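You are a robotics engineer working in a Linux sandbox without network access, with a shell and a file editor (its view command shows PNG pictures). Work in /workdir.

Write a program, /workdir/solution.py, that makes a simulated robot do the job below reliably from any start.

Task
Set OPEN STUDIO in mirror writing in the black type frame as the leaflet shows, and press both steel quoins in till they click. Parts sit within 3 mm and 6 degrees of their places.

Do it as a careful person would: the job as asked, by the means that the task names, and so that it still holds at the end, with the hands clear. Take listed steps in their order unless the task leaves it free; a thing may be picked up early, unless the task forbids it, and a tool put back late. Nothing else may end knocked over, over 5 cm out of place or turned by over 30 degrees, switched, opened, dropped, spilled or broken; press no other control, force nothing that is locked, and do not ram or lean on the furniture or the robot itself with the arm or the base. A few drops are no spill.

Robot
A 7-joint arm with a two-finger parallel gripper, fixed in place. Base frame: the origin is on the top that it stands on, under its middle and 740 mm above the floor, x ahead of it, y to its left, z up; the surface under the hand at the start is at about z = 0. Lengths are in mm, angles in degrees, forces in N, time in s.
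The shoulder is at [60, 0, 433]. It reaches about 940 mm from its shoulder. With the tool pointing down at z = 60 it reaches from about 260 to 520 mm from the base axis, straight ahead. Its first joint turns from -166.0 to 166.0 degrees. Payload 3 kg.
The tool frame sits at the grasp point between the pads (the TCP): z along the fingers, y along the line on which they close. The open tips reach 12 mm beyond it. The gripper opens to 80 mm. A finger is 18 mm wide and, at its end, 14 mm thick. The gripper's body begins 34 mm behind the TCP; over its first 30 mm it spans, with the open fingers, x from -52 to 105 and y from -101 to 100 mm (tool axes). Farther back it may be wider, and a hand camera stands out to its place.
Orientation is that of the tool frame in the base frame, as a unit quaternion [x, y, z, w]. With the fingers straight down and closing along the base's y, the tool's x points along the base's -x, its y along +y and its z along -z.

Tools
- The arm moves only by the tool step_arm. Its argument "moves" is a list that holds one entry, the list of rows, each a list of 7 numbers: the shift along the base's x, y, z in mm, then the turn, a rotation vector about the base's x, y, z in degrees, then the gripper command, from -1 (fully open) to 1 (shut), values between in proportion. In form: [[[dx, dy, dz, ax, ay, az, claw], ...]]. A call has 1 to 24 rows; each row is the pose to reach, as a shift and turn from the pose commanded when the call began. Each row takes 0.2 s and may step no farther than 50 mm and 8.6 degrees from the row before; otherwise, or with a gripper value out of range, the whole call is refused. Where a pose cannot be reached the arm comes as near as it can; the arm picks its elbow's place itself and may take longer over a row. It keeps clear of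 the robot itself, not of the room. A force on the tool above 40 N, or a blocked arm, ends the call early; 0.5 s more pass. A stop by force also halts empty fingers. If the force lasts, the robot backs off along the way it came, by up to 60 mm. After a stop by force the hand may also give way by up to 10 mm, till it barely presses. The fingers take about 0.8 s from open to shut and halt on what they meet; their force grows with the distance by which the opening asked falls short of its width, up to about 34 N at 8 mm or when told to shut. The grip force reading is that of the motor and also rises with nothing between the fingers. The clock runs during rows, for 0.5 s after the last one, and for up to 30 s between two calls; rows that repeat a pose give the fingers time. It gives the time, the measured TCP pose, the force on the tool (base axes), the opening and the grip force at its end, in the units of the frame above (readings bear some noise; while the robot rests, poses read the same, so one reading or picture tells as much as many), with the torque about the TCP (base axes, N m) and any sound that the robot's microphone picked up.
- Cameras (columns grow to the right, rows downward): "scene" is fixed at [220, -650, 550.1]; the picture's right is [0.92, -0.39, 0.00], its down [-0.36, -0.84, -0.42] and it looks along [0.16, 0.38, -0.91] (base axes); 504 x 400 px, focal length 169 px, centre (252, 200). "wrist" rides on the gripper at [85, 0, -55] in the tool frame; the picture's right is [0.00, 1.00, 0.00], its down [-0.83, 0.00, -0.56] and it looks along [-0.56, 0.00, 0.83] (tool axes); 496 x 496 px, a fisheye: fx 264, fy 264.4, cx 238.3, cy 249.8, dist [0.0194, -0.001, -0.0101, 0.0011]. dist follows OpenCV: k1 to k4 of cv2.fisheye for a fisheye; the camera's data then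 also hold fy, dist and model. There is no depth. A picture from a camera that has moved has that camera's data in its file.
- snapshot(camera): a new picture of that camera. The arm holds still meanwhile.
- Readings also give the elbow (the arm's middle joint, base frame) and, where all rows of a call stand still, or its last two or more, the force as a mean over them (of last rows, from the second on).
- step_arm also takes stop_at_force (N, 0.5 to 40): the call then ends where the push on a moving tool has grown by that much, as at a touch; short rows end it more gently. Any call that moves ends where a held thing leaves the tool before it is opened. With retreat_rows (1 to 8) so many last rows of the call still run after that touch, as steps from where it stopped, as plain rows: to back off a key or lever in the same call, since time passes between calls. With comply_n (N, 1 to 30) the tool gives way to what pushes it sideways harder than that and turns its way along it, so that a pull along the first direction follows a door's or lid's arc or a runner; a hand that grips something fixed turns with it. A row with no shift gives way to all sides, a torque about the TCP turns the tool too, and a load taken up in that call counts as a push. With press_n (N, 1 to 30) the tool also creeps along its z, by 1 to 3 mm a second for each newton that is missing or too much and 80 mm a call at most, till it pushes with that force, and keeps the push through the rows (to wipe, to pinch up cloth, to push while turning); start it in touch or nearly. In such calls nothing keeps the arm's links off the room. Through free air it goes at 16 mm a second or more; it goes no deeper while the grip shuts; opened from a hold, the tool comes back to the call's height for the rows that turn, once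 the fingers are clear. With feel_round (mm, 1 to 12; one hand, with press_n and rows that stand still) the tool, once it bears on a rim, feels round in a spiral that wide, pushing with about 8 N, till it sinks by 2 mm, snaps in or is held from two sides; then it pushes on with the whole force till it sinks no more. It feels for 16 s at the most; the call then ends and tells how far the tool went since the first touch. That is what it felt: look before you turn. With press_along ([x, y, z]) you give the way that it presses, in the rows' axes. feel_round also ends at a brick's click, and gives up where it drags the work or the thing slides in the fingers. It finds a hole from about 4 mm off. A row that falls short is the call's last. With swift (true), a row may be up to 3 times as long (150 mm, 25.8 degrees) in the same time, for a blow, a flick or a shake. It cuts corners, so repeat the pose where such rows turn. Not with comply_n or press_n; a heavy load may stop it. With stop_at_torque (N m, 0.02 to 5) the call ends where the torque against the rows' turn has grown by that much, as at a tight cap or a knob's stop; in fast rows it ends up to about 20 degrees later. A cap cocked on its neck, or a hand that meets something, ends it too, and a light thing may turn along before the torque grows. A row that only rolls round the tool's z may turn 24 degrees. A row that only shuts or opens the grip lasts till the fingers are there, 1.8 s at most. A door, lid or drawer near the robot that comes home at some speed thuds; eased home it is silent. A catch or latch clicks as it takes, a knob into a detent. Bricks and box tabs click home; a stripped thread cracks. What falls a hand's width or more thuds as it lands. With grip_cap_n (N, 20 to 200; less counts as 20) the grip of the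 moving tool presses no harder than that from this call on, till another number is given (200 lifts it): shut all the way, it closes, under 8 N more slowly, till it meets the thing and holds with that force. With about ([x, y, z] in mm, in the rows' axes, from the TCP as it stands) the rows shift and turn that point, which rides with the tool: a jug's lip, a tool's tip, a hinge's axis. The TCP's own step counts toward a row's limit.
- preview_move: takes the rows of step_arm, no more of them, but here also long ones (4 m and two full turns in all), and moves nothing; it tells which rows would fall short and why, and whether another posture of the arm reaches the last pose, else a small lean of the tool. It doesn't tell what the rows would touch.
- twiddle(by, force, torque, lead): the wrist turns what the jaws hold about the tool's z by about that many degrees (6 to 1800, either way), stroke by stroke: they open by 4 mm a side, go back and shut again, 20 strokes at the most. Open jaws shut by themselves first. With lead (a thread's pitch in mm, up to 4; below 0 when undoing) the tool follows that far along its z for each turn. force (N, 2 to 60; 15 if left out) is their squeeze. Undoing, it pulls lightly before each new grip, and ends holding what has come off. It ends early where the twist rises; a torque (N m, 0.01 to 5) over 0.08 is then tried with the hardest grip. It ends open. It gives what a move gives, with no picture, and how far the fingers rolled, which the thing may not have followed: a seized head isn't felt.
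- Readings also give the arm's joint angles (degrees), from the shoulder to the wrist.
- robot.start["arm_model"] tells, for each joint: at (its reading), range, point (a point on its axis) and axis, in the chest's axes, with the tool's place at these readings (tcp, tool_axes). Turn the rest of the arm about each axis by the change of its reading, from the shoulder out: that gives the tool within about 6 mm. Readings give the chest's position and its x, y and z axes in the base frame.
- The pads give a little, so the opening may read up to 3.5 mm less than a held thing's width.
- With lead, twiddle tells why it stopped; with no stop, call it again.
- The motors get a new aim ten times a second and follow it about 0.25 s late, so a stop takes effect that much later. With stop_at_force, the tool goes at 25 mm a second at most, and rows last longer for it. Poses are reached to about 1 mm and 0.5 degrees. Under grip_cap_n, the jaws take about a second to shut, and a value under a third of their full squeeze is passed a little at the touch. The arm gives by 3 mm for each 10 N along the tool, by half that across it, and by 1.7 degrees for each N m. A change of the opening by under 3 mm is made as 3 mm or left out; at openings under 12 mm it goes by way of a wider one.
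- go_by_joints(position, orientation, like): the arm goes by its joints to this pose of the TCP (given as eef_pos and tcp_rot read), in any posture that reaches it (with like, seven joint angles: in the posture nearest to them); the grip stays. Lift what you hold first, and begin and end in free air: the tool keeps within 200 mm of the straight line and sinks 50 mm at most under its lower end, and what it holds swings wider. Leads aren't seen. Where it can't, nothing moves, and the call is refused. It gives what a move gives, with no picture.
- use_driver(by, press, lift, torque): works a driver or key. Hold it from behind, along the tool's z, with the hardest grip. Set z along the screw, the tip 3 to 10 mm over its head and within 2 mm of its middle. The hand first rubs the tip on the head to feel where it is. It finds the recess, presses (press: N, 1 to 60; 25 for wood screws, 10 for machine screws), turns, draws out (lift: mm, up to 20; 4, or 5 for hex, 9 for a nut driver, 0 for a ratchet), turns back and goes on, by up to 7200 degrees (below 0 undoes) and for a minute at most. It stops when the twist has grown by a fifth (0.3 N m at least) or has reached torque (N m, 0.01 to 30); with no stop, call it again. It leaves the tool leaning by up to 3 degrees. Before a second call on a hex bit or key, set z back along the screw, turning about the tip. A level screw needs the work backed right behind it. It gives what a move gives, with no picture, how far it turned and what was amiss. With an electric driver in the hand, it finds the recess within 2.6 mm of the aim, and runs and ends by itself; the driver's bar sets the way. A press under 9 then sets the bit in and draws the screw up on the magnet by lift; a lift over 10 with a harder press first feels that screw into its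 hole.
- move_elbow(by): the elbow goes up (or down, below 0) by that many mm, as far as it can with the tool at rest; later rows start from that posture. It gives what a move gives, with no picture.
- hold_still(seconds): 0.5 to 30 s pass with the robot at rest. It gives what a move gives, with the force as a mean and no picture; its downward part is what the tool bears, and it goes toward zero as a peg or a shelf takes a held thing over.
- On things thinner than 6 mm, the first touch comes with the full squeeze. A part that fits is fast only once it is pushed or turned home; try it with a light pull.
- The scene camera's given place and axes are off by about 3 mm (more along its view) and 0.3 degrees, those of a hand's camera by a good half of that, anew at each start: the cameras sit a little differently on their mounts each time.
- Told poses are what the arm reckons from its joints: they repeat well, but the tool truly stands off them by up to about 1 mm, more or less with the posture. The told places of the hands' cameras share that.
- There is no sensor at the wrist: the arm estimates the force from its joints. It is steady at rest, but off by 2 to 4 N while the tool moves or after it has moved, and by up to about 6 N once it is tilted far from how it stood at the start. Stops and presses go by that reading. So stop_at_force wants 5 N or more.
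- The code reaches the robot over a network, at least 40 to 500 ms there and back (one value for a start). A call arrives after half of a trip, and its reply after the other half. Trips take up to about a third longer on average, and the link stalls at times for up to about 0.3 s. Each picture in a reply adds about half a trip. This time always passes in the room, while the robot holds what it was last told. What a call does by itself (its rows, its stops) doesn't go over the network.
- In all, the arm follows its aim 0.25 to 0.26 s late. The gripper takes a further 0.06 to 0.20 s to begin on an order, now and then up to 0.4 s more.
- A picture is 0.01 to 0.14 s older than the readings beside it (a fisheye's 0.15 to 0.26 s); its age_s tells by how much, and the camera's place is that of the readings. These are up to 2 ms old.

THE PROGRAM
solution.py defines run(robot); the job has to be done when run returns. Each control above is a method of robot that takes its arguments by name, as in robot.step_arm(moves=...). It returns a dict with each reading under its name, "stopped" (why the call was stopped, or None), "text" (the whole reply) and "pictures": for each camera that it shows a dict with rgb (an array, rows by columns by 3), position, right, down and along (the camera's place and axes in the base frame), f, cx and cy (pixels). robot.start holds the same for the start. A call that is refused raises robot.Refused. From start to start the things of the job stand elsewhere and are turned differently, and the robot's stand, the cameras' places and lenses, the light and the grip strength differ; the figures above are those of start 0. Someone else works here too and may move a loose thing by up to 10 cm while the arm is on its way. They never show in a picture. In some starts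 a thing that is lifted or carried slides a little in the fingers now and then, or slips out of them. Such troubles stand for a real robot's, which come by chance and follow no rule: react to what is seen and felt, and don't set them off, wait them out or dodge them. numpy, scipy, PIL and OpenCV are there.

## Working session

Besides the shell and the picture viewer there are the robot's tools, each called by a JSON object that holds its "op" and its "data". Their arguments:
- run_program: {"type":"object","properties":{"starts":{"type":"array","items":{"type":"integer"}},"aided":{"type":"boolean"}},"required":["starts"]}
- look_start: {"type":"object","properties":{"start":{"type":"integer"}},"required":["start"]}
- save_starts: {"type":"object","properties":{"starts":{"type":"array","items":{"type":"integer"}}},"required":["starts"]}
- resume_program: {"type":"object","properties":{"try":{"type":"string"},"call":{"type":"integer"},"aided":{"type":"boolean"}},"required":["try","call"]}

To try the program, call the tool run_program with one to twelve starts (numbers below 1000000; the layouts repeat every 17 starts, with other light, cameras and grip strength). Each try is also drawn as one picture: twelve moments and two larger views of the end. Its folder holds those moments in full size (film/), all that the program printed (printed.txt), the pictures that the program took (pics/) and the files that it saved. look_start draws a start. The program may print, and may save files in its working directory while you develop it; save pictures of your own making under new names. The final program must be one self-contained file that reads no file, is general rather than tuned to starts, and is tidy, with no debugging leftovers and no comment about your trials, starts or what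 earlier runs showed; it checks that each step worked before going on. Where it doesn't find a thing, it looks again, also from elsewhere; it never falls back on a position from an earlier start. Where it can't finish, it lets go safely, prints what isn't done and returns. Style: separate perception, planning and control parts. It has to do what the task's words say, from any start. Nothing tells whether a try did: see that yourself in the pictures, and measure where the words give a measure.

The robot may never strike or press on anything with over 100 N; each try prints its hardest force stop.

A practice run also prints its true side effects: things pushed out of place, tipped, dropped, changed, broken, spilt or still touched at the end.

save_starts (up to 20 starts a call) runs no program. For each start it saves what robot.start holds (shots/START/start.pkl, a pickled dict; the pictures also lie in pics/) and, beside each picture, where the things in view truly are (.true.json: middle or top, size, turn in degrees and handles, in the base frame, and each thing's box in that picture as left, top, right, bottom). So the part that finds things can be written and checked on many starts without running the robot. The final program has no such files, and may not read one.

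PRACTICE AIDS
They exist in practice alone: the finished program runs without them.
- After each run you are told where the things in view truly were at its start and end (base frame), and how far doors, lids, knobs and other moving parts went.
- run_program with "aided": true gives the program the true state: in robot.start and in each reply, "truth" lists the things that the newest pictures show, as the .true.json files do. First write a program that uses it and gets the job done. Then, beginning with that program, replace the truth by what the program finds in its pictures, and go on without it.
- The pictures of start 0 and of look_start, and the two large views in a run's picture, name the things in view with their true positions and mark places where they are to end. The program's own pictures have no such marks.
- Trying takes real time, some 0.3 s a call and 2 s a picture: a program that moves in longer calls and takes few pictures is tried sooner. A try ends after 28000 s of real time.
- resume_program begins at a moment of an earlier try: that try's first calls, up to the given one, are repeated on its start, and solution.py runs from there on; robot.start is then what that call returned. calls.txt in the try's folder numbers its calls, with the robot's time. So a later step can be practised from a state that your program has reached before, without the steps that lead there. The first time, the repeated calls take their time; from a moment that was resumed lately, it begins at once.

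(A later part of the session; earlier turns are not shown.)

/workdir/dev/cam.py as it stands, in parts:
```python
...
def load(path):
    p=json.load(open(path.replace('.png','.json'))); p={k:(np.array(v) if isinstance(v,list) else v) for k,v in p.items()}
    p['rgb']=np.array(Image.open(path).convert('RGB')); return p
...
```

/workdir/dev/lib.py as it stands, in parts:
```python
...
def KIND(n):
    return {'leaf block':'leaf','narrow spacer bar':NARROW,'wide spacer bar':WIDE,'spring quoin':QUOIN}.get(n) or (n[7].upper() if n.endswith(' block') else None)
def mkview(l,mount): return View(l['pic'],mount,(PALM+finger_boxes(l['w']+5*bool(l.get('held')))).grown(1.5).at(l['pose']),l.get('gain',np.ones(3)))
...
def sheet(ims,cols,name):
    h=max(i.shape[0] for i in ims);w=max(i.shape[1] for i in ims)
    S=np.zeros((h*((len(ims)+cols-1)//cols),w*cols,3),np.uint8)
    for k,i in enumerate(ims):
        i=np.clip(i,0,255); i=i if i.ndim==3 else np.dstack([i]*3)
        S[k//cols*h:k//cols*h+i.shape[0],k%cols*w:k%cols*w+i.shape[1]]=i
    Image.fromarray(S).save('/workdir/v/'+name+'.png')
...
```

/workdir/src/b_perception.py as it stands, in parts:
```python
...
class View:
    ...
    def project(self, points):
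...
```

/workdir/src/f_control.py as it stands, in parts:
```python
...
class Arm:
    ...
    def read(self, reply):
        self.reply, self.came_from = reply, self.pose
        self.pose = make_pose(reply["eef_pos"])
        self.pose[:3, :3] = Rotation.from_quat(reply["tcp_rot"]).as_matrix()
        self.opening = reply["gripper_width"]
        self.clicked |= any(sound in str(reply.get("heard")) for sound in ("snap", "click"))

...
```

```bash
cd /workdir && for r in runs/027_*; do echo $r; grep -h "DROP\|FALLEN\|RESCUE\|TROUBLE" $r/dev.txt | grep -v "slipped out" | cut -c1-170 | awk '!(/FALLEN/ && /None/ && ++n>2)' | head -14; done; cat > dev/f1.py <<'E'
# f1.py run:snap ... -> sheet of the views of fallen searches
exec(open('/workdir/dev/lib.py').read())
ims=[]
for a in sys.argv[1:]:
    r,s=a.split(':'); L=pickle.load(open(glob.glob('/workdir/runs/'+r)[0]+'/log.pkl','rb')); s=int(s); kind,n,ls=L[s]['fallen']
    t=min((t for t in L[s]['truth'] if KIND(t['name'])==kind),key=lambda t:np.hypot(*(np.array(t['centre'])-ls[:3,3])[:2]))
    row=[]
    for l in L[s-n+1:s+1]:
        v=mkview(l,l['mount']); u,w=v.project(np.array(t['centre'])); row.append(cv2.resize(cv2.getRectSubPix(l['pic']['rgb'],(150,150),(float(u),float(w))),(225,225)))
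    ims+=row+[np.zeros((225,225,3))]*(4-len(row))
sheet(ims,4,'a')
E
```

```text
runs/027_start221
TROUBLE the leaf part was not where it had been
DROP leaf (328.7,-381.1,42.1|90.2)
FALLEN leaf 4 snap 21 ('(333.7,-392.4,14.7|48.2,-81.9,47.2)', 'tilt 91 q 0.76') TRUE [('leaf bloc', [327.0, -403.0, 14.0], 90)]
   RESCUE lean rel 45 world 46 axis 1
DROP P (274.2,-287.2,42.2|-92.0)
FALLEN P 4 snap 35 None TRUE [('letter p ', [299.0, -291.0, 26.0], 90)]
FALLEN P 4 snap 46 None TRUE [('letter p ', [299.0, -291.0, 26.0], 90)]
TROUBLE no P part was found
runs/027_start222
TROUBLE the frame was not where it had been
DROP O (345.6,318.7,41.9|36.2)
FALLEN O 4 snap 19 ('(350.0,316.7,0.4|-0.1,-0.2,1.8)', 'tilt 0 q 0.80') TRUE []
DROP E (365.9,320.3,41.7|39.6)
FALLEN E 4 snap 36 None TRUE [('letter e ', [351.0, 347.0, 21.0], 90)]
FALLEN E 4 snap 47 None TRUE [('letter e ', [351.0, 347.0, 21.0], 90)]
TROUBLE no E part was found
runs/027_start227
DROP O (416.2,290.8,41.7|-54.4)
FALLEN O 4 snap 24 ('(422.8,296.8,10.9|13.7,23.5,117.4)', 'tilt 23 q 0.74') TRUE [('letter o ', [426.0, 300.0, 22.0], 23)]
   RESCUE lean rel 30 world 7 axis 0
DROP P (354.1,291.0,41.9|-49.7)
FALLEN P 4 snap 34 ('(345.3,287.2,7.5|-7.1,17.5,-37.0)', 'tilt 19 q 0.85') TRUE [('letter p ', [349.0, 289.0, 18.0], 19)]
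   RESCUE lean rel 5 world 16 axis 0
DROP E (371.2,359.0,42.0|-34.4)
FALLEN E 4 snap 46 None TRUE [('letter e ', [347.0, 373.0, 11.0], 90)]
FALLEN E 4 snap 57 None TRUE [('letter e ', [347.0, 373.0, 11.0], 90)]
TROUBLE no E part was found
runs/027_start230
DROP E (415.0,26.0,41.9|21.3)
FALLEN E 4 snap 26 None TRUE [('letter e ', [439.0, 37.0, 37.0], 90)]
FALLEN O 4 snap 37 None TRUE [('letter e ', [439.0, 37.0, 37.0], 90)]
FALLEN leaf 4 snap 60 ('(460.8,47.9,3.3|0.3,-1.3,48.9)', 'tilt 1 q 0.52') TRUE [('letter e ', [439.0, 37.0, 37.0], 90)]
FALLEN leaf 4 snap 94 ('(460.7,48.1,3.5|0.4,-1.2,49.2)', 'tilt 1 q 0.57') TRUE [('letter e ', [439.0, 37.0, 37.0], 90)]
TROUBLE no E part was found
```

```bash
cd /workdir && python3 dev/f1.py 027_start221:21 027_start221:35 027_start222:36 027_start227:46 027_start230:26
```

```text
(no output)
```

View /workdir/v/a.png

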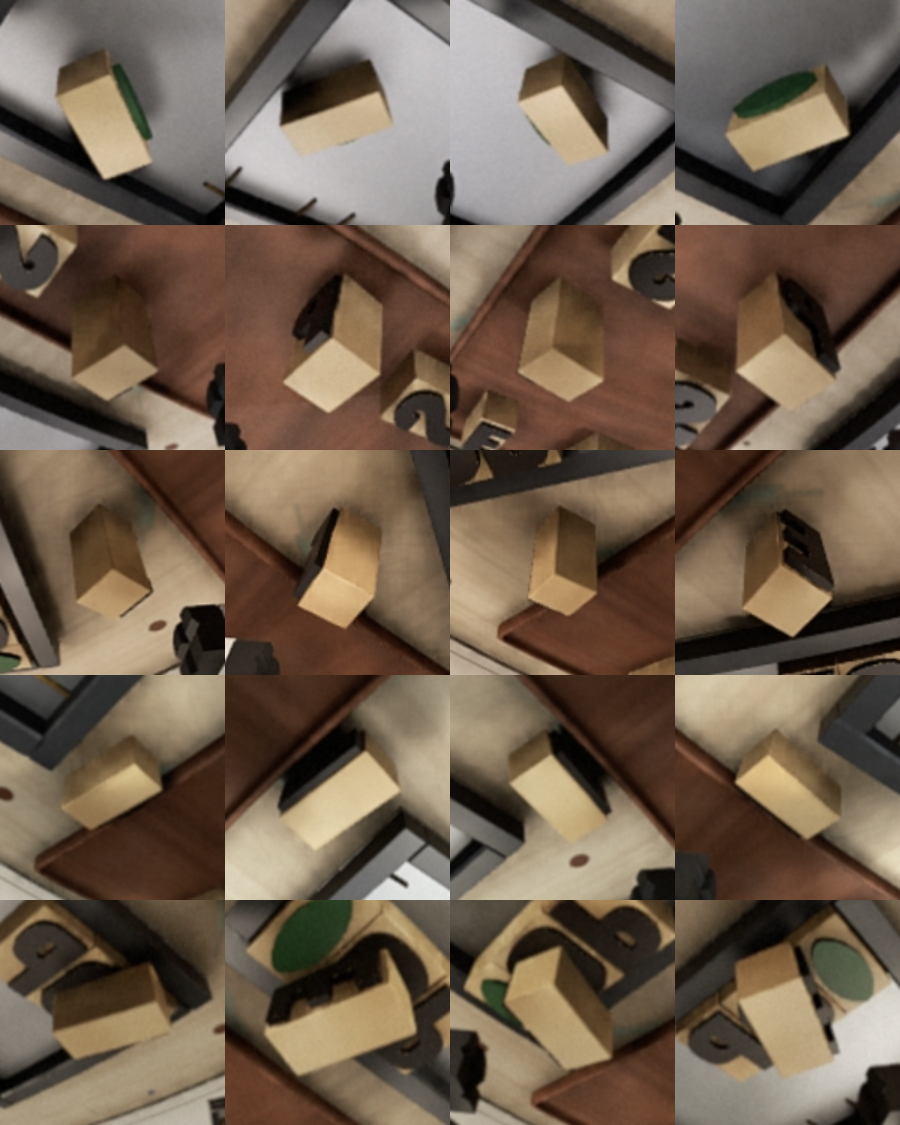

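```bash
cd /workdir; ls; wc -l src/*.py; diff -rq src src_bak5; cat dev/build.py
```

```text
dev
pics
runs
shots
solution.py
src
src_bak1
src_bak2
src_bak3
src_bak4
src_bak5
start0
v
  234 src/a_geometry.py
  588 src/b_perception.py
  170 src/c_bench.py
  169 src/d_planning.py
  343 src/e_planning.py
   94 src/f_control.py
  445 src/g_job.py
 2043 total
Files src/b_perception.py and src_bak5/b_perception.py differ
Files src/c_bench.py and src_bak5/c_bench.py differ
Files src/d_planning.py and src_bak5/d_planning.py differ
Files src/e_planning.py and src_bak5/e_planning.py differ
Files src/f_control.py and src_bak5/f_control.py differ
Files src/g_job.py and src_bak5/g_job.py differ
import sys,glob
src=''.join(open(f).read() for f in sorted(glob.glob('/workdir/src/*.py')))
for t in sys.argv[1:]: src+='\n\n'+open(t).read()
open('/workdir/solution.py','w').write(src)
compile(src,'solution.py','exec'); print(len(src.splitlines()),'lines')
```

```bash
cd /workdir; cat src/a_geometry.py src/b_perception.py
```

```text
"""Set OPEN STUDIO in mirror writing in the type frame and lock it with two quoins.

Lengths are in mm, angles in degrees, poses are 4 x 4 matrices. A part's own axes stand on
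the middle of its underside: x to the right of the upright letter, y to its head, z up.
The frame's axes lie the same way, with the quoin side at -y.
"""
from collections import Counter
from contextlib import suppress
from dataclasses import dataclass
from functools import cache
from itertools import islice, product

import cv2
import numpy as np
from scipy.spatial.transform import Rotation


# ======================================================================================
# Geometry
# ======================================================================================

def make_pose(position=(0, 0, 0), yaw=0.0):
    """An upright pose."""
    c, s = np.cos(np.radians(yaw)), np.sin(np.radians(yaw))
    pose = np.eye(4)
    pose[:2, :2] = [[c, -s], [s, c]]
    pose[:3, 3] = position
    return pose


def turned(rotvec, position=(0, 0, 0)):
    """The pose with this rotation vector and position."""
    pose = np.eye(4)
    pose[:3, :3] = Rotation.from_rotvec(rotvec, degrees=True).as_matrix()
    pose[:3, 3] = position
    return pose


def inverse(pose):
    return np.linalg.inv(pose)


def apply(pose, points):
    return np.asarray(points, float) @ pose[:3, :3].T + pose[:3, 3]


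def raised(pose, by):
    return make_pose((0, 0, by)) @ pose


def yaw_of(pose):
    return np.degrees(np.arctan2(pose[1, 0], pose[0, 0]))


def wrap(angle, period=360.0):
    return (angle + period / 2) % period - period / 2


def rotvec_of(matrix):
    return Rotation.from_matrix(matrix[..., :3, :3]).as_rotvec(degrees=True)


def distance(a, b):
    """The level distance between two poses."""
    return float(np.hypot(*(a[:2, 3] - b[:2, 3])))


def unit(vectors):
    return vectors / np.maximum(np.linalg.norm(vectors, axis=-1, keepdims=True), 1e-12)


def ramp(values, low, high):
    return np.clip((values - low) / (high - low), 0, 1)


class Boxes:
    """A set of oriented boxes."""

    def __init__(self, centre=(), axes=(), half=()):
        self.centre = np.reshape(centre, (-1, 3)).astype(float)
        self.axes = np.reshape(axes, (-1, 3, 3)).astype(float)
        self.half = np.reshape(half, (-1, 3)).astype(float)

    @classmethod
    def spanning(cls, *spans):
        """Boxes from (x0, x1, y0, y1, z0, z1) spans."""
        spans = np.reshape(spans, (-1, 3, 2))
        return cls(spans.mean(2), [np.eye(3)] * len(spans), np.ptp(spans, axis=2) / 2)

    def __add__(self, other):
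        return Boxes(np.vstack([self.centre, other.centre]),
                     np.vstack([self.axes, other.axes]), np.vstack([self.half, other.half]))

    def at(self, poses):
        """These boxes moved to one pose, or a copy of them at each of several poses."""
        poses = np.reshape(poses, (-1, 1, 4, 4))
        centre = (poses[..., :3, :3] @ self.centre[..., None])[..., 0] + poses[..., :3, 3]
        return Boxes(centre, poses[..., :3, :3] @ self.axes, np.tile(self.half, (len(poses), 1)))

    def grown(self, margin):
        return Boxes(self.centre, self.axes, np.maximum(self.half + margin, 0.01))

    def overlaps(self, other):
        """For each box, whether it overlaps any of the other boxes (separating axes)."""
        spans = [np.einsum("nij,nj->ni", abs(b.axes), b.half) for b in (self, other)]
        offset = other.centre[None] - self.centre[:, None]
        i, j = np.nonzero((abs(offset) < spans[0][:, None] + spans[1][None]).all(2))
        a, b = self.axes[i].transpose(0, 2, 1), other.axes[j].transpose(0, 2, 1)
        tests = np.concatenate([a, b, np.cross(a[:, :, None], b[:, None]).reshape(-1, 9, 3)], 1)
        extent = (abs(tests @ self.axes[i]) @ self.half[i, :, None]
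                  + abs(tests @ other.axes[j]) @ other.half[j, :, None])
        apart = (abs(tests @ offset[i, j, :, None]) > extent + 1e-6).any((1, 2))
        hit = np.zeros(len(self.centre), bool)
        hit[i[~apart]] = True
        return hit

    def hide(self, eye, points):
        """For each point, whether a box lies between the eye and it."""
        hidden = np.zeros(len(points), bool)
        for centre, axes, half in zip(self.centre, self.axes, self.half):
            start, way = (eye - centre) @ axes, (points - eye) @ axes
            way[abs(way) < 1e-9] = 1e-9
            ends = (-half - start) / way, (half - start) / way
            enter, leave = np.minimum(*ends).max(1), np.maximum(*ends).min(1)
            hidden |= (enter < leave) & (enter < 1) & (leave > 0)
        return hidden


# ======================================================================================
# The things of the job
# ======================================================================================

BLOCK_DEPTH, BODY_HEIGHT, TYPE_HEIGHT = 42.0, 20.0, 23.0

# Width of each type block and the outline of its raised face (clockwise; holes the other way).
TYPE = {
    "leaf": (22.5, ["0,18 2.5,16.7 5.2,13.4 7.5,8.6 8.6,3.6 8.7,0 8.6,-3.6 7.5,-8.6 5.2,-13.4 "
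                    "2.5,-16.7 0,-18 -2.5,-16.7 -5.2,-13.4 -7.5,-8.6 -8.6,-3.6 -8.7,0 -8.6,3.6 "
                    "-7.5,8.6 -5.2,13.4 -2.5,16.7"]),
    "O": (32.0, ["0,19 4.6,18.6 8.8,17.5 12.2,15.2 14.2,11.7 14.5,7 14.5,-7 14.2,-11.7 "
                 "12.2,-15.2 8.8,-17.5 4.6,-18.6 0,-19 -4.6,-18.6 -8.8,-17.5 -12.2,-15.2 "
                 "-14.2,-11.7 -14.5,-7 -14.5,7 -14.2,11.7 -12.2,15.2 -8.8,17.5 -4.6,18.6",
                 "-2.2,11.3 -2.75,9 -2.75,-9 -2.2,-11.3 0,-12.1 2.2,-11.3 2.75,-9 2.75,9 "
                 "2.2,11.3 0,12.1"]),
    "P": (26.1, ["11.6,19 11.6,-19 2.2,-19 2.2,-4 -3,-4 -6.9,-3.1 -9.7,-0.8 -11.2,2.9 -11.6,8.1 "
                 "-11,12.8 -9.2,16.3 -6.3,18.2 -2.5,19",
                 "2.2,11.9 -0.2,11.9 -1.6,10.6 -1.7,7.7 -1.4,4.5 -0.1,3.2 2.2,3.1"]),
    "E": (21.0, ["-8.4,19 9,19 9,-19 -9,-19 -9,-11.5 0.1,-11.5 0.1,-2.9 -8.1,-2.9 -8.1,4.2 "
                 "0.1,4.2 0.1,11.5 -8.4,11.5"]),
    "N": (34.1, ["-15.5,19 -3.4,19 -3,2.5 2.5,19 15.5,19 15.5,-19 3.2,-19 3.1,-1.9 -3.2,-19 "
                 "-15.5,-19"]),
    "S": (27.5, ["-11.9,8 -11.4,12.2 -9.8,15.6 -6.7,17.8 -2.7,18.8 2,19 6.8,18 10.1,15.8 "
                 "11.9,12.4 12.3,8.3 10.7,4.4 7.5,1.3 2.6,-2.1 -0.9,-5.1 -2.3,-7.8 -2.2,-10.5 "
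                 "0,-12.1 2.2,-11.2 2.5,-7.9 2.4,-4.8 12.3,-4.8 12.3,-10.3 11,-14.5 8.3,-17.2 "
                 "4.2,-18.6 -1,-19 -5.7,-18.4 -9.4,-16.4 -11.5,-12.6 -12.3,-7.3 -11.6,-3.9 "
                 "-9.1,-0.3 -4.3,3.5 -0.2,6.4 2.3,9 2.5,11.2 0.3,12.2 -1.6,11 -2,8"]),
    "T": (24.0, ["-10.5,19 10.5,19 10.5,11.6 4.8,11.6 4.8,-19 -4.8,-19 -4.8,11.6 -10.5,11.6"]),
    "U": (29.0, ["-12.9,19 -2.6,19 -2.6,-9.3 -2.1,-11.3 0,-12.1 2.1,-11.3 2.6,-9.3 2.6,19 "
                 "12.9,19 12.9,-8.6 12.3,-12.7 10,-16.3 5.9,-18.4 0,-19 -5.9,-18.4 -10,-16.3 "
                 "-12.3,-12.7 -12.9,-8.6"]),
    "D": (30.5, ["13.7,19 13.7,-19 -3,-19 -7.7,-18.2 -11.4,-16.1 -13.5,-12.2 -13.7,-6.7 "
                 "-13.7,6.7 -13.5,12.2 -11.4,16.1 -7.7,18.2 -3,19",
                 "2.5,12.2 -0.8,12.1 -2.2,11.3 -2.5,9.1 -2.5,-9.1 -2.2,-11.3 -0.8,-12.1 "
                 "2.5,-12.2"]),
    "I": (14.0, ["-3.9,19 3.9,19 3.9,-19 -3.9,-19"]),
}
NARROW, WIDE, QUOIN = "narrow spacer", "wide spacer", "quoin"
SPACERS = (NARROW, WIDE)
SIZE = {kind: np.array([width, BLOCK_DEPTH, TYPE_HEIGHT]) for kind, (width, _) in TYPE.items()}
SIZE.update({NARROW: np.array([157.8, 11.6, 16]), WIDE: np.array([157.8, 15.7, 16]),
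             QUOIN: np.array([45.6, 23.7, 18])})
REVERSIBLE = {"leaf", "O", "I", NARROW, WIDE, QUOIN}   # the same after half a turn
NEARLY_REVERSIBLE = {"N": 0.1, "S": 0.05}               # and how little a picture tells then

# The leaflet's two lines, each from right to left, and the spacer that follows each.
LINES = [(["leaf", "O", "P", "E", "N", "leaf"], NARROW), (["S", "T", "U", "D", "I", "O"], WIDE)]
STOCK = Counter([kind for letters, spacer in LINES for kind in (*letters, spacer)] + [QUOIN] * 2)

FRAME_OUTER, FRAME_INNER = np.array([93.0, 81.7]), np.array([80.0, 68.75])   # half sizes
RAIL_TOP, BED = 17.0, 3.0
LABEL = (-30.3, 30.3, -80.1, -71.7)
QUOIN_X, QUOIN_CORE = 38.8, 3.1
RIBS = Boxes.spanning(*[(x - 0.8, x + 0.8, -68.75, -50.5, 0, 9.5)
                        for x in (-63.2, -14.4, 14.4, 63.2)])
TRAY_HALF, TRAY_FLOOR, TRAY_RIM = np.array([125.0, 123.0]), 5.3, 12.0

# The leaflet stands on its lower edge, which is its x axis, and leans back along y.
LEAFLET_SLOPE, LEAFLET_HALF, LEAFLET_LENGTH = 60.0, 211.0, 308.0
LEAFLET_PRINTS = [[(-135.5, 93.2), (-57.5, 79.2), (-71.9, 16.6), (-151.1, 30.8)],
                  [(59.4, 85.5), (137.7, 85.5), (137.7, 17.0), (59.6, 17.0)]]

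SHOULDER = np.array([60.0, 0.0, 433.0])
FINGER_TIP, FINGER_HALF, FINGER_THICKNESS, FULL_OPENING = 12.0, 9.0, 14.0, 80.0
CAMERA_OFFSET = np.array([85.0, 0.0, -55.0])
PALM = Boxes.spanning((-20, 20, -102, 102, -135, -34), (-44, 44, -44, 44, -250, -85),
                      (-52, 0, -20, 20, -105, -39))
CAMERA_BODY = Boxes.spanning((66, 108, -17, 17, -100, -46), (20, 70, -10, 10, -120, -72))
STAND = Boxes.spanning((-195, 148, -131, 214, 70, 100), (-90, 135, -95, 95, 100, 500),
                       (-200, -120, 130, 210, 100, 1200), (-125, 125, -125, 125, 0, 70))


def finger_boxes(opening):
    """Both fingers in the tool's axes."""
    spans = []
    for side in (-1, 1):
        for half, inner, outer, back, front in ((FINGER_HALF, 0, FINGER_THICKNESS, -6, FINGER_TIP),
                                                (10, 5, 20, -14, -6), (10.5, 8, 27, -34, -14)):
            spans.append((-half, half, side * (opening / 2 + inner), side * (opening / 2 + outer),
                          back, front))
    return Boxes.spanning(*spans)


def solid(kind):
    """The box around a part, in its own axes."""
    x, y, z = SIZE[kind]
    return Boxes.spanning((-x / 2, x / 2, -y / 2, y / 2, 0, z))


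def walls(outer, inner, floor, top):
    """The floor and the four walls of a flat case."""
    (a, b), (c, d) = outer, inner
    return Boxes.spanning((-a, a, -b, b, 0, floor), (-a, -c, -b, b, 0, top), (c, a, -b, b, 0, top),
                          (-a, a, -b, -d, 0, top), (-a, a, d, b, 0, top))


FRAME_WALLS = walls(FRAME_OUTER, FRAME_INNER, BED, RAIL_TOP)
FRAME_BODY = FRAME_WALLS + RIBS
TRAY_BODY = walls(TRAY_HALF, TRAY_HALF - 4, TRAY_FLOOR, TRAY_RIM)
LEAFLET_FACE = turned((LEAFLET_SLOPE, 0, 0))
TABLE = Boxes.spanning((-2000, 2000, -2000, 2000, -100, 0))
LEAFLET_SHEET = Boxes.spanning((-LEAFLET_HALF, LEAFLET_HALF, 0, LEAFLET_LENGTH, -20, 0))
# The leaflet, and the strips beside it where odds and ends may lie.
BACKGROUND = LEAFLET_SHEET.at(LEAFLET_FACE) + Boxes.spanning(
    (-700, -LEAFLET_HALF - 60, 40, 300, 0, 80), (LEAFLET_HALF + 60, 700, 40, 300, 0, 80))


# ======================================================================================
# Perception: pictures, edge models and pose fitting
# ======================================================================================

class View:
    """A picture with its camera. `mount` corrects the told camera pose (shift, turn), `gain`
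    its colour cast; `hand` is the part of the robot that is in the way."""

    def __init__(self, picture, mount=np.zeros(6), hand=Boxes(), gain=np.ones(3)):
        self.picture, self.hand = picture, hand
        self.rgb = (picture["rgb"] * gain).astype(np.float32)
        told = np.eye(4)
        told[:3, :3] = np.column_stack([picture[k] for k in ("right", "down", "along")])
        told[:3, 3] = picture["position"]
        self.pose = told @ turned(mount[3:], mount[:3])
        self.eye = self.pose[:3, 3]
        self.fisheye = picture.get("model") == "fisheye"

    def project(self, points):
        x, y, z = np.moveaxis((points - self.eye) @ self.pose[:3, :3], -1, 0)
        lens = self.picture
        if self.fisheye:
            radius = np.hypot(x, y) + 1e-9
            angle = np.arctan2(radius, z)
            scale = angle * np.polyval([*lens["dist"][::-1], 1], angle ** 2) / radius
        else:
            scale = 1 / np.maximum(z, 1e-6)
        return np.stack([lens["cx"] + lens["f"] * x * scale,
                         lens["cy"] + lens.get("fy", lens["f"]) * y * scale], -1)

    def shows(self, points, hiders=Boxes()):
        """For each point, whether it lies in the picture and nothing hides it."""
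        height, width = self.rgb.shape[:2]
        u, v = self.project(points).T
        inside = (u > 4) & (u < width - 5) & (v > 4) & (v < height - 5)
        if self.fisheye:
            inside &= np.hypot(u - self.picture["cx"], v - self.picture["cy"]) < 0.55 * width
        inside[inside] = ~(self.hand + hiders).hide(self.eye, points[inside])
        return inside

    def colours(self, pixels):
        """The colours at an array of pixels (rows by columns by 2)."""
        pixels = np.clip(pixels, -10, 2000).astype(np.float32)
        return np.maximum(cv2.remap(self.rgb, pixels, None, cv2.INTER_CUBIC), 0)

    def from_above(self, centre, half, step, hiders=Boxes()):
        """A square of a level plane as seen from above (rows along y), and where it is seen."""
        line = np.arange(-round(half / step), round(half / step) + 1) * step
        x, y = np.meshgrid(centre[0] + line, centre[1] + line)
        points = np.dstack([x, y, np.full_like(x, centre[2])])
        seen = self.shows(points.reshape(-1, 3), hiders).reshape(x.shape)
        return self.colours(self.project(points)), seen, points


# What an edge looks like: lighter outside, darker outside, either, or either with wood inside.
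LIGHTER, DARKER, EITHER, WOODEN = 1, -1, 0, 2


@dataclass
class Edges:
    """Points on edges, their direction, the outward way, and what they look like."""
    points: np.ndarray
    along: np.ndarray
    outward: np.ndarray
    polarity: np.ndarray

    @classmethod
    def line(cls, start, end, outward, polarity=EITHER, step=1.5):
        start, end = np.array(start, float), np.array(end, float)
        length = np.linalg.norm(end - start)
        trim = min(1.0, length / 4) if length > 6 else length / 4
        share = np.linspace(trim, length - trim, max(2, round(length / step))) / length
        n = len(share)
        return cls(start + share[:, None] * (end - start), np.tile(unit(end - start), (n, 1)),
                   np.tile(np.array(outward, float), (n, 1)), np.full(n, polarity))

    @classmethod
    def polygon(cls, corners, z, polarity=EITHER, step=1.5):
        """The sides of a level polygon with clockwise corners."""
        corners = np.array(corners, float)
        return cls.join([cls.line((*a, z), (*b, z), unit(np.array([a[1] - b[1], b[0] - a[0], 0])),
                                  polarity, step)
                         for a, b in zip(corners, np.roll(corners, -1, 0))])

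    @classmethod
    def rectangle(cls, span, z, polarity=EITHER, step=1.5):
        x0, x1, y0, y1 = span
        return cls.polygon([(x0, y1), (x1, y1), (x1, y0), (x0, y0)], z, polarity, step)
< truncated lines 325-534 >
...s, 0 to 1
    agreeing: float = 0.0  # the share of the edges in view that it bears out
    seen: float = 0.0      # the share of the edges that is in view


def fit_pose(views, shape, guess, sigma=RESTING, hiders=Boxes(), reaches=(6, 4, 2.5, 1.5, 1.5)):
    """Move a shape from a first guess until its edges lie on those of some pictures."""
    pose = guess
    for reach in reaches:
        found = [gather_evidence(view, shape, pose, hiders, reach) for view in views]
        if not any(found):
            return Fit(guess)
        found = Evidence.join(list(filter(None, found)))
        back = inverse(pose) @ guess
        pull = np.r_[back[:3, 3], rotvec_of(back)]
        step = robust_step(found.by_pose, found.offset, found.weight, pull, sigma, 0.5 * reach)
        pose = pose @ turned(step[3:], step[:3])
    agrees = (abs(found.offset - found.by_pose @ step) < 0.9) * np.minimum(1, 3 * found.weight)
    telling = unit(found.by_pose[:, :2]) ** 2
    along_x, along_y = agrees @ telling / np.maximum(telling.sum(0), 1)
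    return Fit(pose, float(np.sqrt(along_x * along_y)), agrees.mean(), found.seen)


def best_shift(view, shape, guess, hiders, span):
    """The guess, shifted by up to `span` (along its x, y, z) to where the edges are strongest."""
    edges, seen = edges_in_view(view, shape, guess, hiders)
    if not seen:
        return guess
    shifts = np.array(list(product(*[np.arange(-s, s + 0.1) for s in span])))
    pixels = view.project(edges.points + (shifts @ guess[:3, :3].T)[:, None])
    normal = 1.2 * edge_axes(view, edges)[2]
    inside, outside = view.colours(pixels - normal), view.colours(pixels + normal)
    score = np.tanh(edge_contrast(inside, outside, edges.polarity) / 35).mean(1)
    return guess @ make_pose(shifts[np.argmax(score)])


def fit_part(view, kind, guess, hiders=Boxes(), span=(4, 4, 0)):
    """The pose of a resting part near a guess."""
    shape, best = part_shape(kind), Fit(guess)
    for turn in (0, -2.5, 2.5) if kind in SPACERS else (0,):
        if best.support < 0.7:
            start = best_shift(view, shape, guess @ make_pose(yaw=turn), hiders, span)
            fit = fit_pose([view], shape, start, RESTING, hiders, (4, 2.5, 1.5, 1.5))
            best = max(fit, best, key=lambda f: f.support)
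    return best


def fit_held(view, kind, guess, closing):
    """The pose of a part that is held across its axis `closing`. It may have slid between the
    pads or turned about that axis."""
    shape, across = part_shape(kind), np.arange(3) == closing
    start = best_shift(view, shape, guess, Boxes(), np.where(across, 1, (2, 2, 0)))
    firm = fit_pose([view], shape, start, np.r_[0.6, 0.6, 0.2, 0.2, 0.2, 0.2], reaches=(3, 2, 1.5))
    sigma = np.r_[np.where(across, 0.4, 4), np.where(across, 8, 0.3)]
    tilts = (0,) if firm.agreeing > 0.8 else (0, -7, 7, -15, 15)
    starts = [best_shift(view, shape, guess @ turned(across * tilt), Boxes(), 9 * ~across)
              for tilt in tilts]
    loose = [fit_pose([view], shape, start, sigma, reaches=(5, 3, 2, 1.5, 1.5)) for start in starts]
    slid = max(loose, key=lambda fit: fit.agreeing)
    return slid if slid.agreeing > firm.agreeing + 0.12 else firm


def calibrate_mount(views, frame):
    """The hand camera's error on its mount, from views of the frame from several sides.
    Gives that correction, the frame's pose and the least support among the views."""
    mount = np.zeros(6)
    sigma = np.array([10, 10, 0.05, 0.01, 0.01, 5, 3, 3, 3, 0.25, 0.25, 0.25])
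    for reach in (8, 5, 3, 2, 1.5, 1.5):
        found = [gather_evidence(View(v.picture, mount, v.hand), frame_shape, frame, Boxes(), reach)
                 for v in views]
        if not all(found):
            return mount, frame, 0.0
        joint, pull = Evidence.join(found), np.r_[0, 0, -frame[2, 3], 0, 0, 0, -mount]
        step = robust_step(np.hstack([joint.by_pose, joint.by_camera]), joint.offset, joint.weight,
                           pull, sigma, 0.5 * reach)
        frame = frame @ make_pose(step[:3], step[5])
        mount = mount + step[6:]
    return mount, frame, min(np.mean((abs(f.offset) < 0.8) & (f.weight > 0.2)) for f in found)


def balance_white(views, frame):
    """The gains that make the frame's bed grey."""
    bed = apply(frame, list(product(range(-60, 61, 10), range(-40, 51, 10), [BED])))
    samples = [view.colours(view.project(bed)[None])[0][view.shows(bed)] for view in views]
    colour = np.median(np.vstack(samples), 0)
    return colour.mean() / colour


# ======================================================================================
# Perception: finding things without a first guess
# ======================================================================================

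def tones(rgb):
    """Logarithmic lightness, redness and yellowness."""
    red, green, blue = np.moveaxis(np.log(rgb + 4), -1, 0)
    return green, red - green, green - blue


def stencil(paint, half, step, yaw):
    """A square template: `paint` gives its values from points in the turned thing's axes."""
    line = np.arange(-round(half / step), round(half / step) + 1) * step
    x, y = np.meshgrid(line, line)
    return paint(np.dstack([x, y]) @ make_pose(yaw=yaw)[:2, :2]).astype(np.float32)


def band(points, half, inner, outer):
    """Even weights, adding up to 1, on a band between two offsets of a rectangle."""
    beyond = (abs(points) - half).max(-1)
    inside = (beyond > inner) & (beyond <= outer)
    return inside / inside.sum()


def best_matches(image, points, paint, half, yaws, count, apart):
    """The poses, with their scores, at which a turned template answers most to an image."""
    step = points[0, 1, 0] - points[0, 0, 0]
    answers = np.array([cv2.filter2D(image.astype(np.float32), -1, stencil(paint, half, step, yaw),
                                     borderType=cv2.BORDER_CONSTANT) for yaw in yaws])
    score, matches = answers.max(0), []
    for _ in range(count):
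        cell = np.unravel_index(np.argmax(score), score.shape)
        yaw = yaws[np.argmax(answers[:, cell[0], cell[1]])]
        matches.append((make_pose((*points[cell][:2], 0), yaw), float(score[cell])))
        score[np.linalg.norm(points - points[cell], axis=2) < apart] = -np.inf
    return matches


def find_trays(views):
    """The two red-brown trays, left and right as seen from the robot, or None."""
    maps, weights = [], []
    for view in views:
        rgb, seen, points = view.from_above((*SHOULDER[:2], TRAY_RIM), 1050, 6, STAND)
        _, red, yellow = tones(cv2.GaussianBlur(rgb, (0, 0), 1))
        maps.append(np.where(seen, ramp(red, 0.14, 0.27) * (yellow < 0.6), 0.3))
        weights.append(1e-9 + seen * (100 / np.linalg.norm(points - view.eye, axis=2)) ** 4)
    wood = np.average(maps, 0, weights)
    half = TRAY_HALF.mean()
    matches = best_matches(wood, points, lambda p: band(p, half, -half, 0) - band(p, half, 0, 28),
                           225, np.arange(0, 90, 5), 5, 200)
    pairs = []
    for (left, a), (right, b) in product(matches, matches):
        line = right[:2, 3] - left[:2, 3]
        yaw = np.degrees(np.arctan2(line[1], line[0]))
        turns = [wrap(yaw_of(tray) - yaw, 90) for tray in (left, right)]
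        robot = apply(inverse(make_pose(left[:3, 3], yaw)), SHOULDER)
        if 440 < np.hypot(*line) < 660 and robot[1] < 0 and max(map(abs, turns)) < 20:
            pairs.append((min(a, b), [make_pose(tray[:3, 3], yaw + turn)
                                      for tray, turn in zip((left, right), turns)]))
    score, trays = max(pairs, key=lambda pair: pair[0], default=(0, None))
    return trays if score > 0.3 else None


def between(trays):
    """The pose midway between the trays, with x to the right one."""
    left, right = (tray[:3, 3] for tray in trays)
    return make_pose((left + right) / 2, np.degrees(np.arctan2(*(right - left)[1::-1])))


def find_leaflet(view, trays):
    """The leaflet behind the trays, by the two dark prints at its foot."""
    edges = leaflet_shape(None)
    sides = np.array([edges.points + k * edges.outward for k in (3, -3)])
    guesses = np.array([between(trays) @ make_pose((x, y, 0), yaw) for x, y, yaw in
                        product(range(-72, 61, 4), range(120, 181, 4), range(-6, 7, 2))])
    points = (np.einsum("gij,spj->gspi", guesses[:, :3, :3], sides)
              + guesses[:, None, None, :3, 3])
    light = tones(view.colours(view.project(points).reshape(len(guesses), -1, 2)))[0]
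    outside, inside = np.moveaxis(light.reshape(len(guesses), 2, -1), 1, 0)
    best = guesses[np.argmax(np.clip(outside - inside, -1, 1).mean(1))]
    return fit_pose([view], leaflet_shape, best, ON_TABLE)


def find_frame(view, around, hiders=Boxes()):
    """The black frame, the right way round by its label."""
    rgb, seen, points = view.from_above((*around[:2], RAIL_TOP), 330, 3)
    light, red, _ = tones(rgb)
    dark = ramp(np.percentile(light[seen], 70) - light, 0.1, 0.7) * ramp(red, 0.45, 0.2)
    matches = best_matches(np.where(seen, dark, 0.3), points,
                           lambda p: band(p, FRAME_OUTER, -13, 0) - band(p, FRAME_OUTER, 3, 15),
                           145, np.arange(0, 180, 3), 1, 0)
    guesses = [matches[0][0] @ make_pose(yaw=yaw) for yaw in (0, 180)]
    both_ways = [fit_pose([view], frame_shape, guess, ON_TABLE, hiders) for guess in guesses]
    x0, x1, y0, y1 = LABEL
    label = np.array([[(x, (y0 + y1) / 2 + y, RAIL_TOP) for x in np.linspace(x0 + 2, x1 - 2, 15)]
                      for y in (-2, 2)])
    return max(both_ways, key=lambda f: f.support + np.mean(
        tones(view.colours(view.project(apply(f.pose, label))))[0]))


def darkness(kind, points):
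    """Where the top of a type block or a quoin is dark."""
    return GLYPHS[kind].covers(points) if kind in TYPE else abs(points[..., 1]) < QUOIN_CORE


def top_pattern(kind):
    """Template weights for the top of a part: positive where it is light."""
    half = SIZE[kind][:2] / 2

    def paint(points):
        if kind in SPACERS:
            return band(points, half, -8, 0) - band(points, half, 1, 8)
        inside = (abs(points) < half).all(-1)
        dark = darkness(kind, points) & inside
        return (inside & ~dark) / np.sum(inside & ~dark) - dark / dark.sum()

    return paint


def likeness(view, kind, pose, hiders):
    """How well the top of a supposed part shows the colours of its kind, from 0 to 1."""
    x, y, z = SIZE[kind]
    grid = np.array(list(product(np.arange(0.8 - x / 2, x / 2 - 0.5),
                                 np.arange(0.8 - y / 2, y / 2 - 0.5), [min(z, BODY_HEIGHT)])))
    grid = grid[view.shows(apply(pose, grid), hiders)]
    if len(grid) < 100:
        return 0.0
    rgb = view.colours(view.project(apply(pose, grid))[None])[0]
    light, red, yellow = tones(rgb)
    warmth = red + yellow
    if kind in SPACERS:
        is_red = np.median(red - yellow) > 0.15
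        return float(np.median(warmth) > 0.2 and is_red == (kind == NARROW))
    dark = (darkness(kind, grid) if kind == QUOIN else
            GLYPHS[kind].shades(grid, apply(inverse(pose), view.eye)))
    if dark.all() or not dark.any() or (np.median(warmth[~dark]) < 0.14) != (kind == QUOIN):
        return 0.0
    if kind in TYPE and (np.median(red[dark]) < -0.1) != (kind == "leaf"):
        return 0.0
    cues = [light + warmth, rgb @ (1, 0, -1)] if kind in TYPE else [light]
    return max(0.0, *(np.corrcoef(cue, ~dark)[0, 1] for cue in cues))


def top_features(rgb, kind, blur):
    """Images in which the top of a part of this kind looks like its template."""
    light, red, yellow = tones(rgb)
    contrast = np.tanh((light + red - cv2.GaussianBlur(light + red, (0, 0), blur)) / 0.15)
    warmth = cv2.GaussianBlur(red + yellow, (0, 0), 1)
    inked = np.where(contrast > 0, contrast, contrast * ramp(warmth, 0.7, 0.35))
    steel = np.where(contrast > 0, contrast * (2 * ramp(warmth, 0.5, 0.2) - 1), inked)
    return {NARROW: [red - yellow], WIDE: [contrast, red + yellow],
            QUOIN: [steel]}.get(kind, [inked])


def template_span(kind, coarseness):
    """Half the size of a part's template, and the turns at which to try it."""
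    half = np.hypot(*SIZE[kind][:2]) / 2 + (8 if kind in SPACERS else 0)
    return half, np.arange(0, 180 if kind in REVERSIBLE else 360, coarseness * min(7.5, 220 / half))


def guess_parts(view, kinds, hiders):
    """Rough poses, as kind and pose of the top, for parts around the point under the camera."""
    height = TYPE_HEIGHT + 2
    rgb, seen, points = view.from_above((*view.eye[:2], height), min(1.4 * view.eye[2], 230), 1.5,
                                        hiders)
    for kind in kinds:
        for image in top_features(rgb, kind, 4):
            image = np.where(seen, image, np.median(image[seen]))
            for pose, _ in best_matches(image, points, top_pattern(kind), *template_span(kind, 1),
                                        4, 14):
                yield kind, raised(pose, height)


def facing(view, pose):
    """How squarely a camera looks on the top of something at this pose, from 0 to 1."""
    return ramp(unit(view.eye - pose[:3, 3]) @ pose[:3, 2], 0.25, 0.6)


def guess_fallen(views, kind, point):
    """Rough poses, the best first, for a part that lies at any tilt near a point. For each tilt,
    the views are laid over each other on a stack of planes, and the part's top is sought there."""
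    half, yaws = template_span(kind, 2)
    images = [top_features(view.rgb, kind, 10)[-1].astype(np.float32) for view in views]
    line, levels = np.arange(-50 - half, 50 + half, 2), np.arange(-60, 61, 5)
    stack = np.stack(np.meshgrid(levels, line, line, indexing="ij")[::-1], -1).reshape(-1, len(line), 3)
    sheet = 2.0 * np.dstack(np.meshgrid(range(len(line)), range(len(stack))))
    step, guesses = 6 if kind in SPACERS else 18, []
    for tilt in step * np.arange(3 if kind in SPACERS else 6):
        for turn in np.linspace(0, 360, round(360 / step * np.sin(np.radians(tilt))) or 1, False):
            axes = make_pose((*point[:2], 28), turn) @ turned((tilt, 0, 0))
            points, weights = apply(axes, stack), [facing(view, axes) for view in views]
            blend = sum((weight * cv2.remap(image, view.project(points).astype(np.float32), None,
                                            cv2.INTER_LINEAR)
                         for view, image, weight in zip(views, images, weights) if weight),
                        np.zeros(points.shape[:2]))
            blend *= (abs(points[..., 2] - 28) < 34) / max(sum(weights), 1)
            for pose, score in best_matches(blend, sheet, top_pattern(kind), half, yaws, 6, 14):
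                column, row = np.round(pose[:2, 3] / 2).astype(int)
                top = make_pose(stack[row, column] - (0, 0, min(SIZE[kind][2], 21.5)), yaw_of(pose))
                guesses.append((score, axes @ top))
    return [pose for _, pose in sorted(guesses, key=lambda guess: -guess[0])]
```

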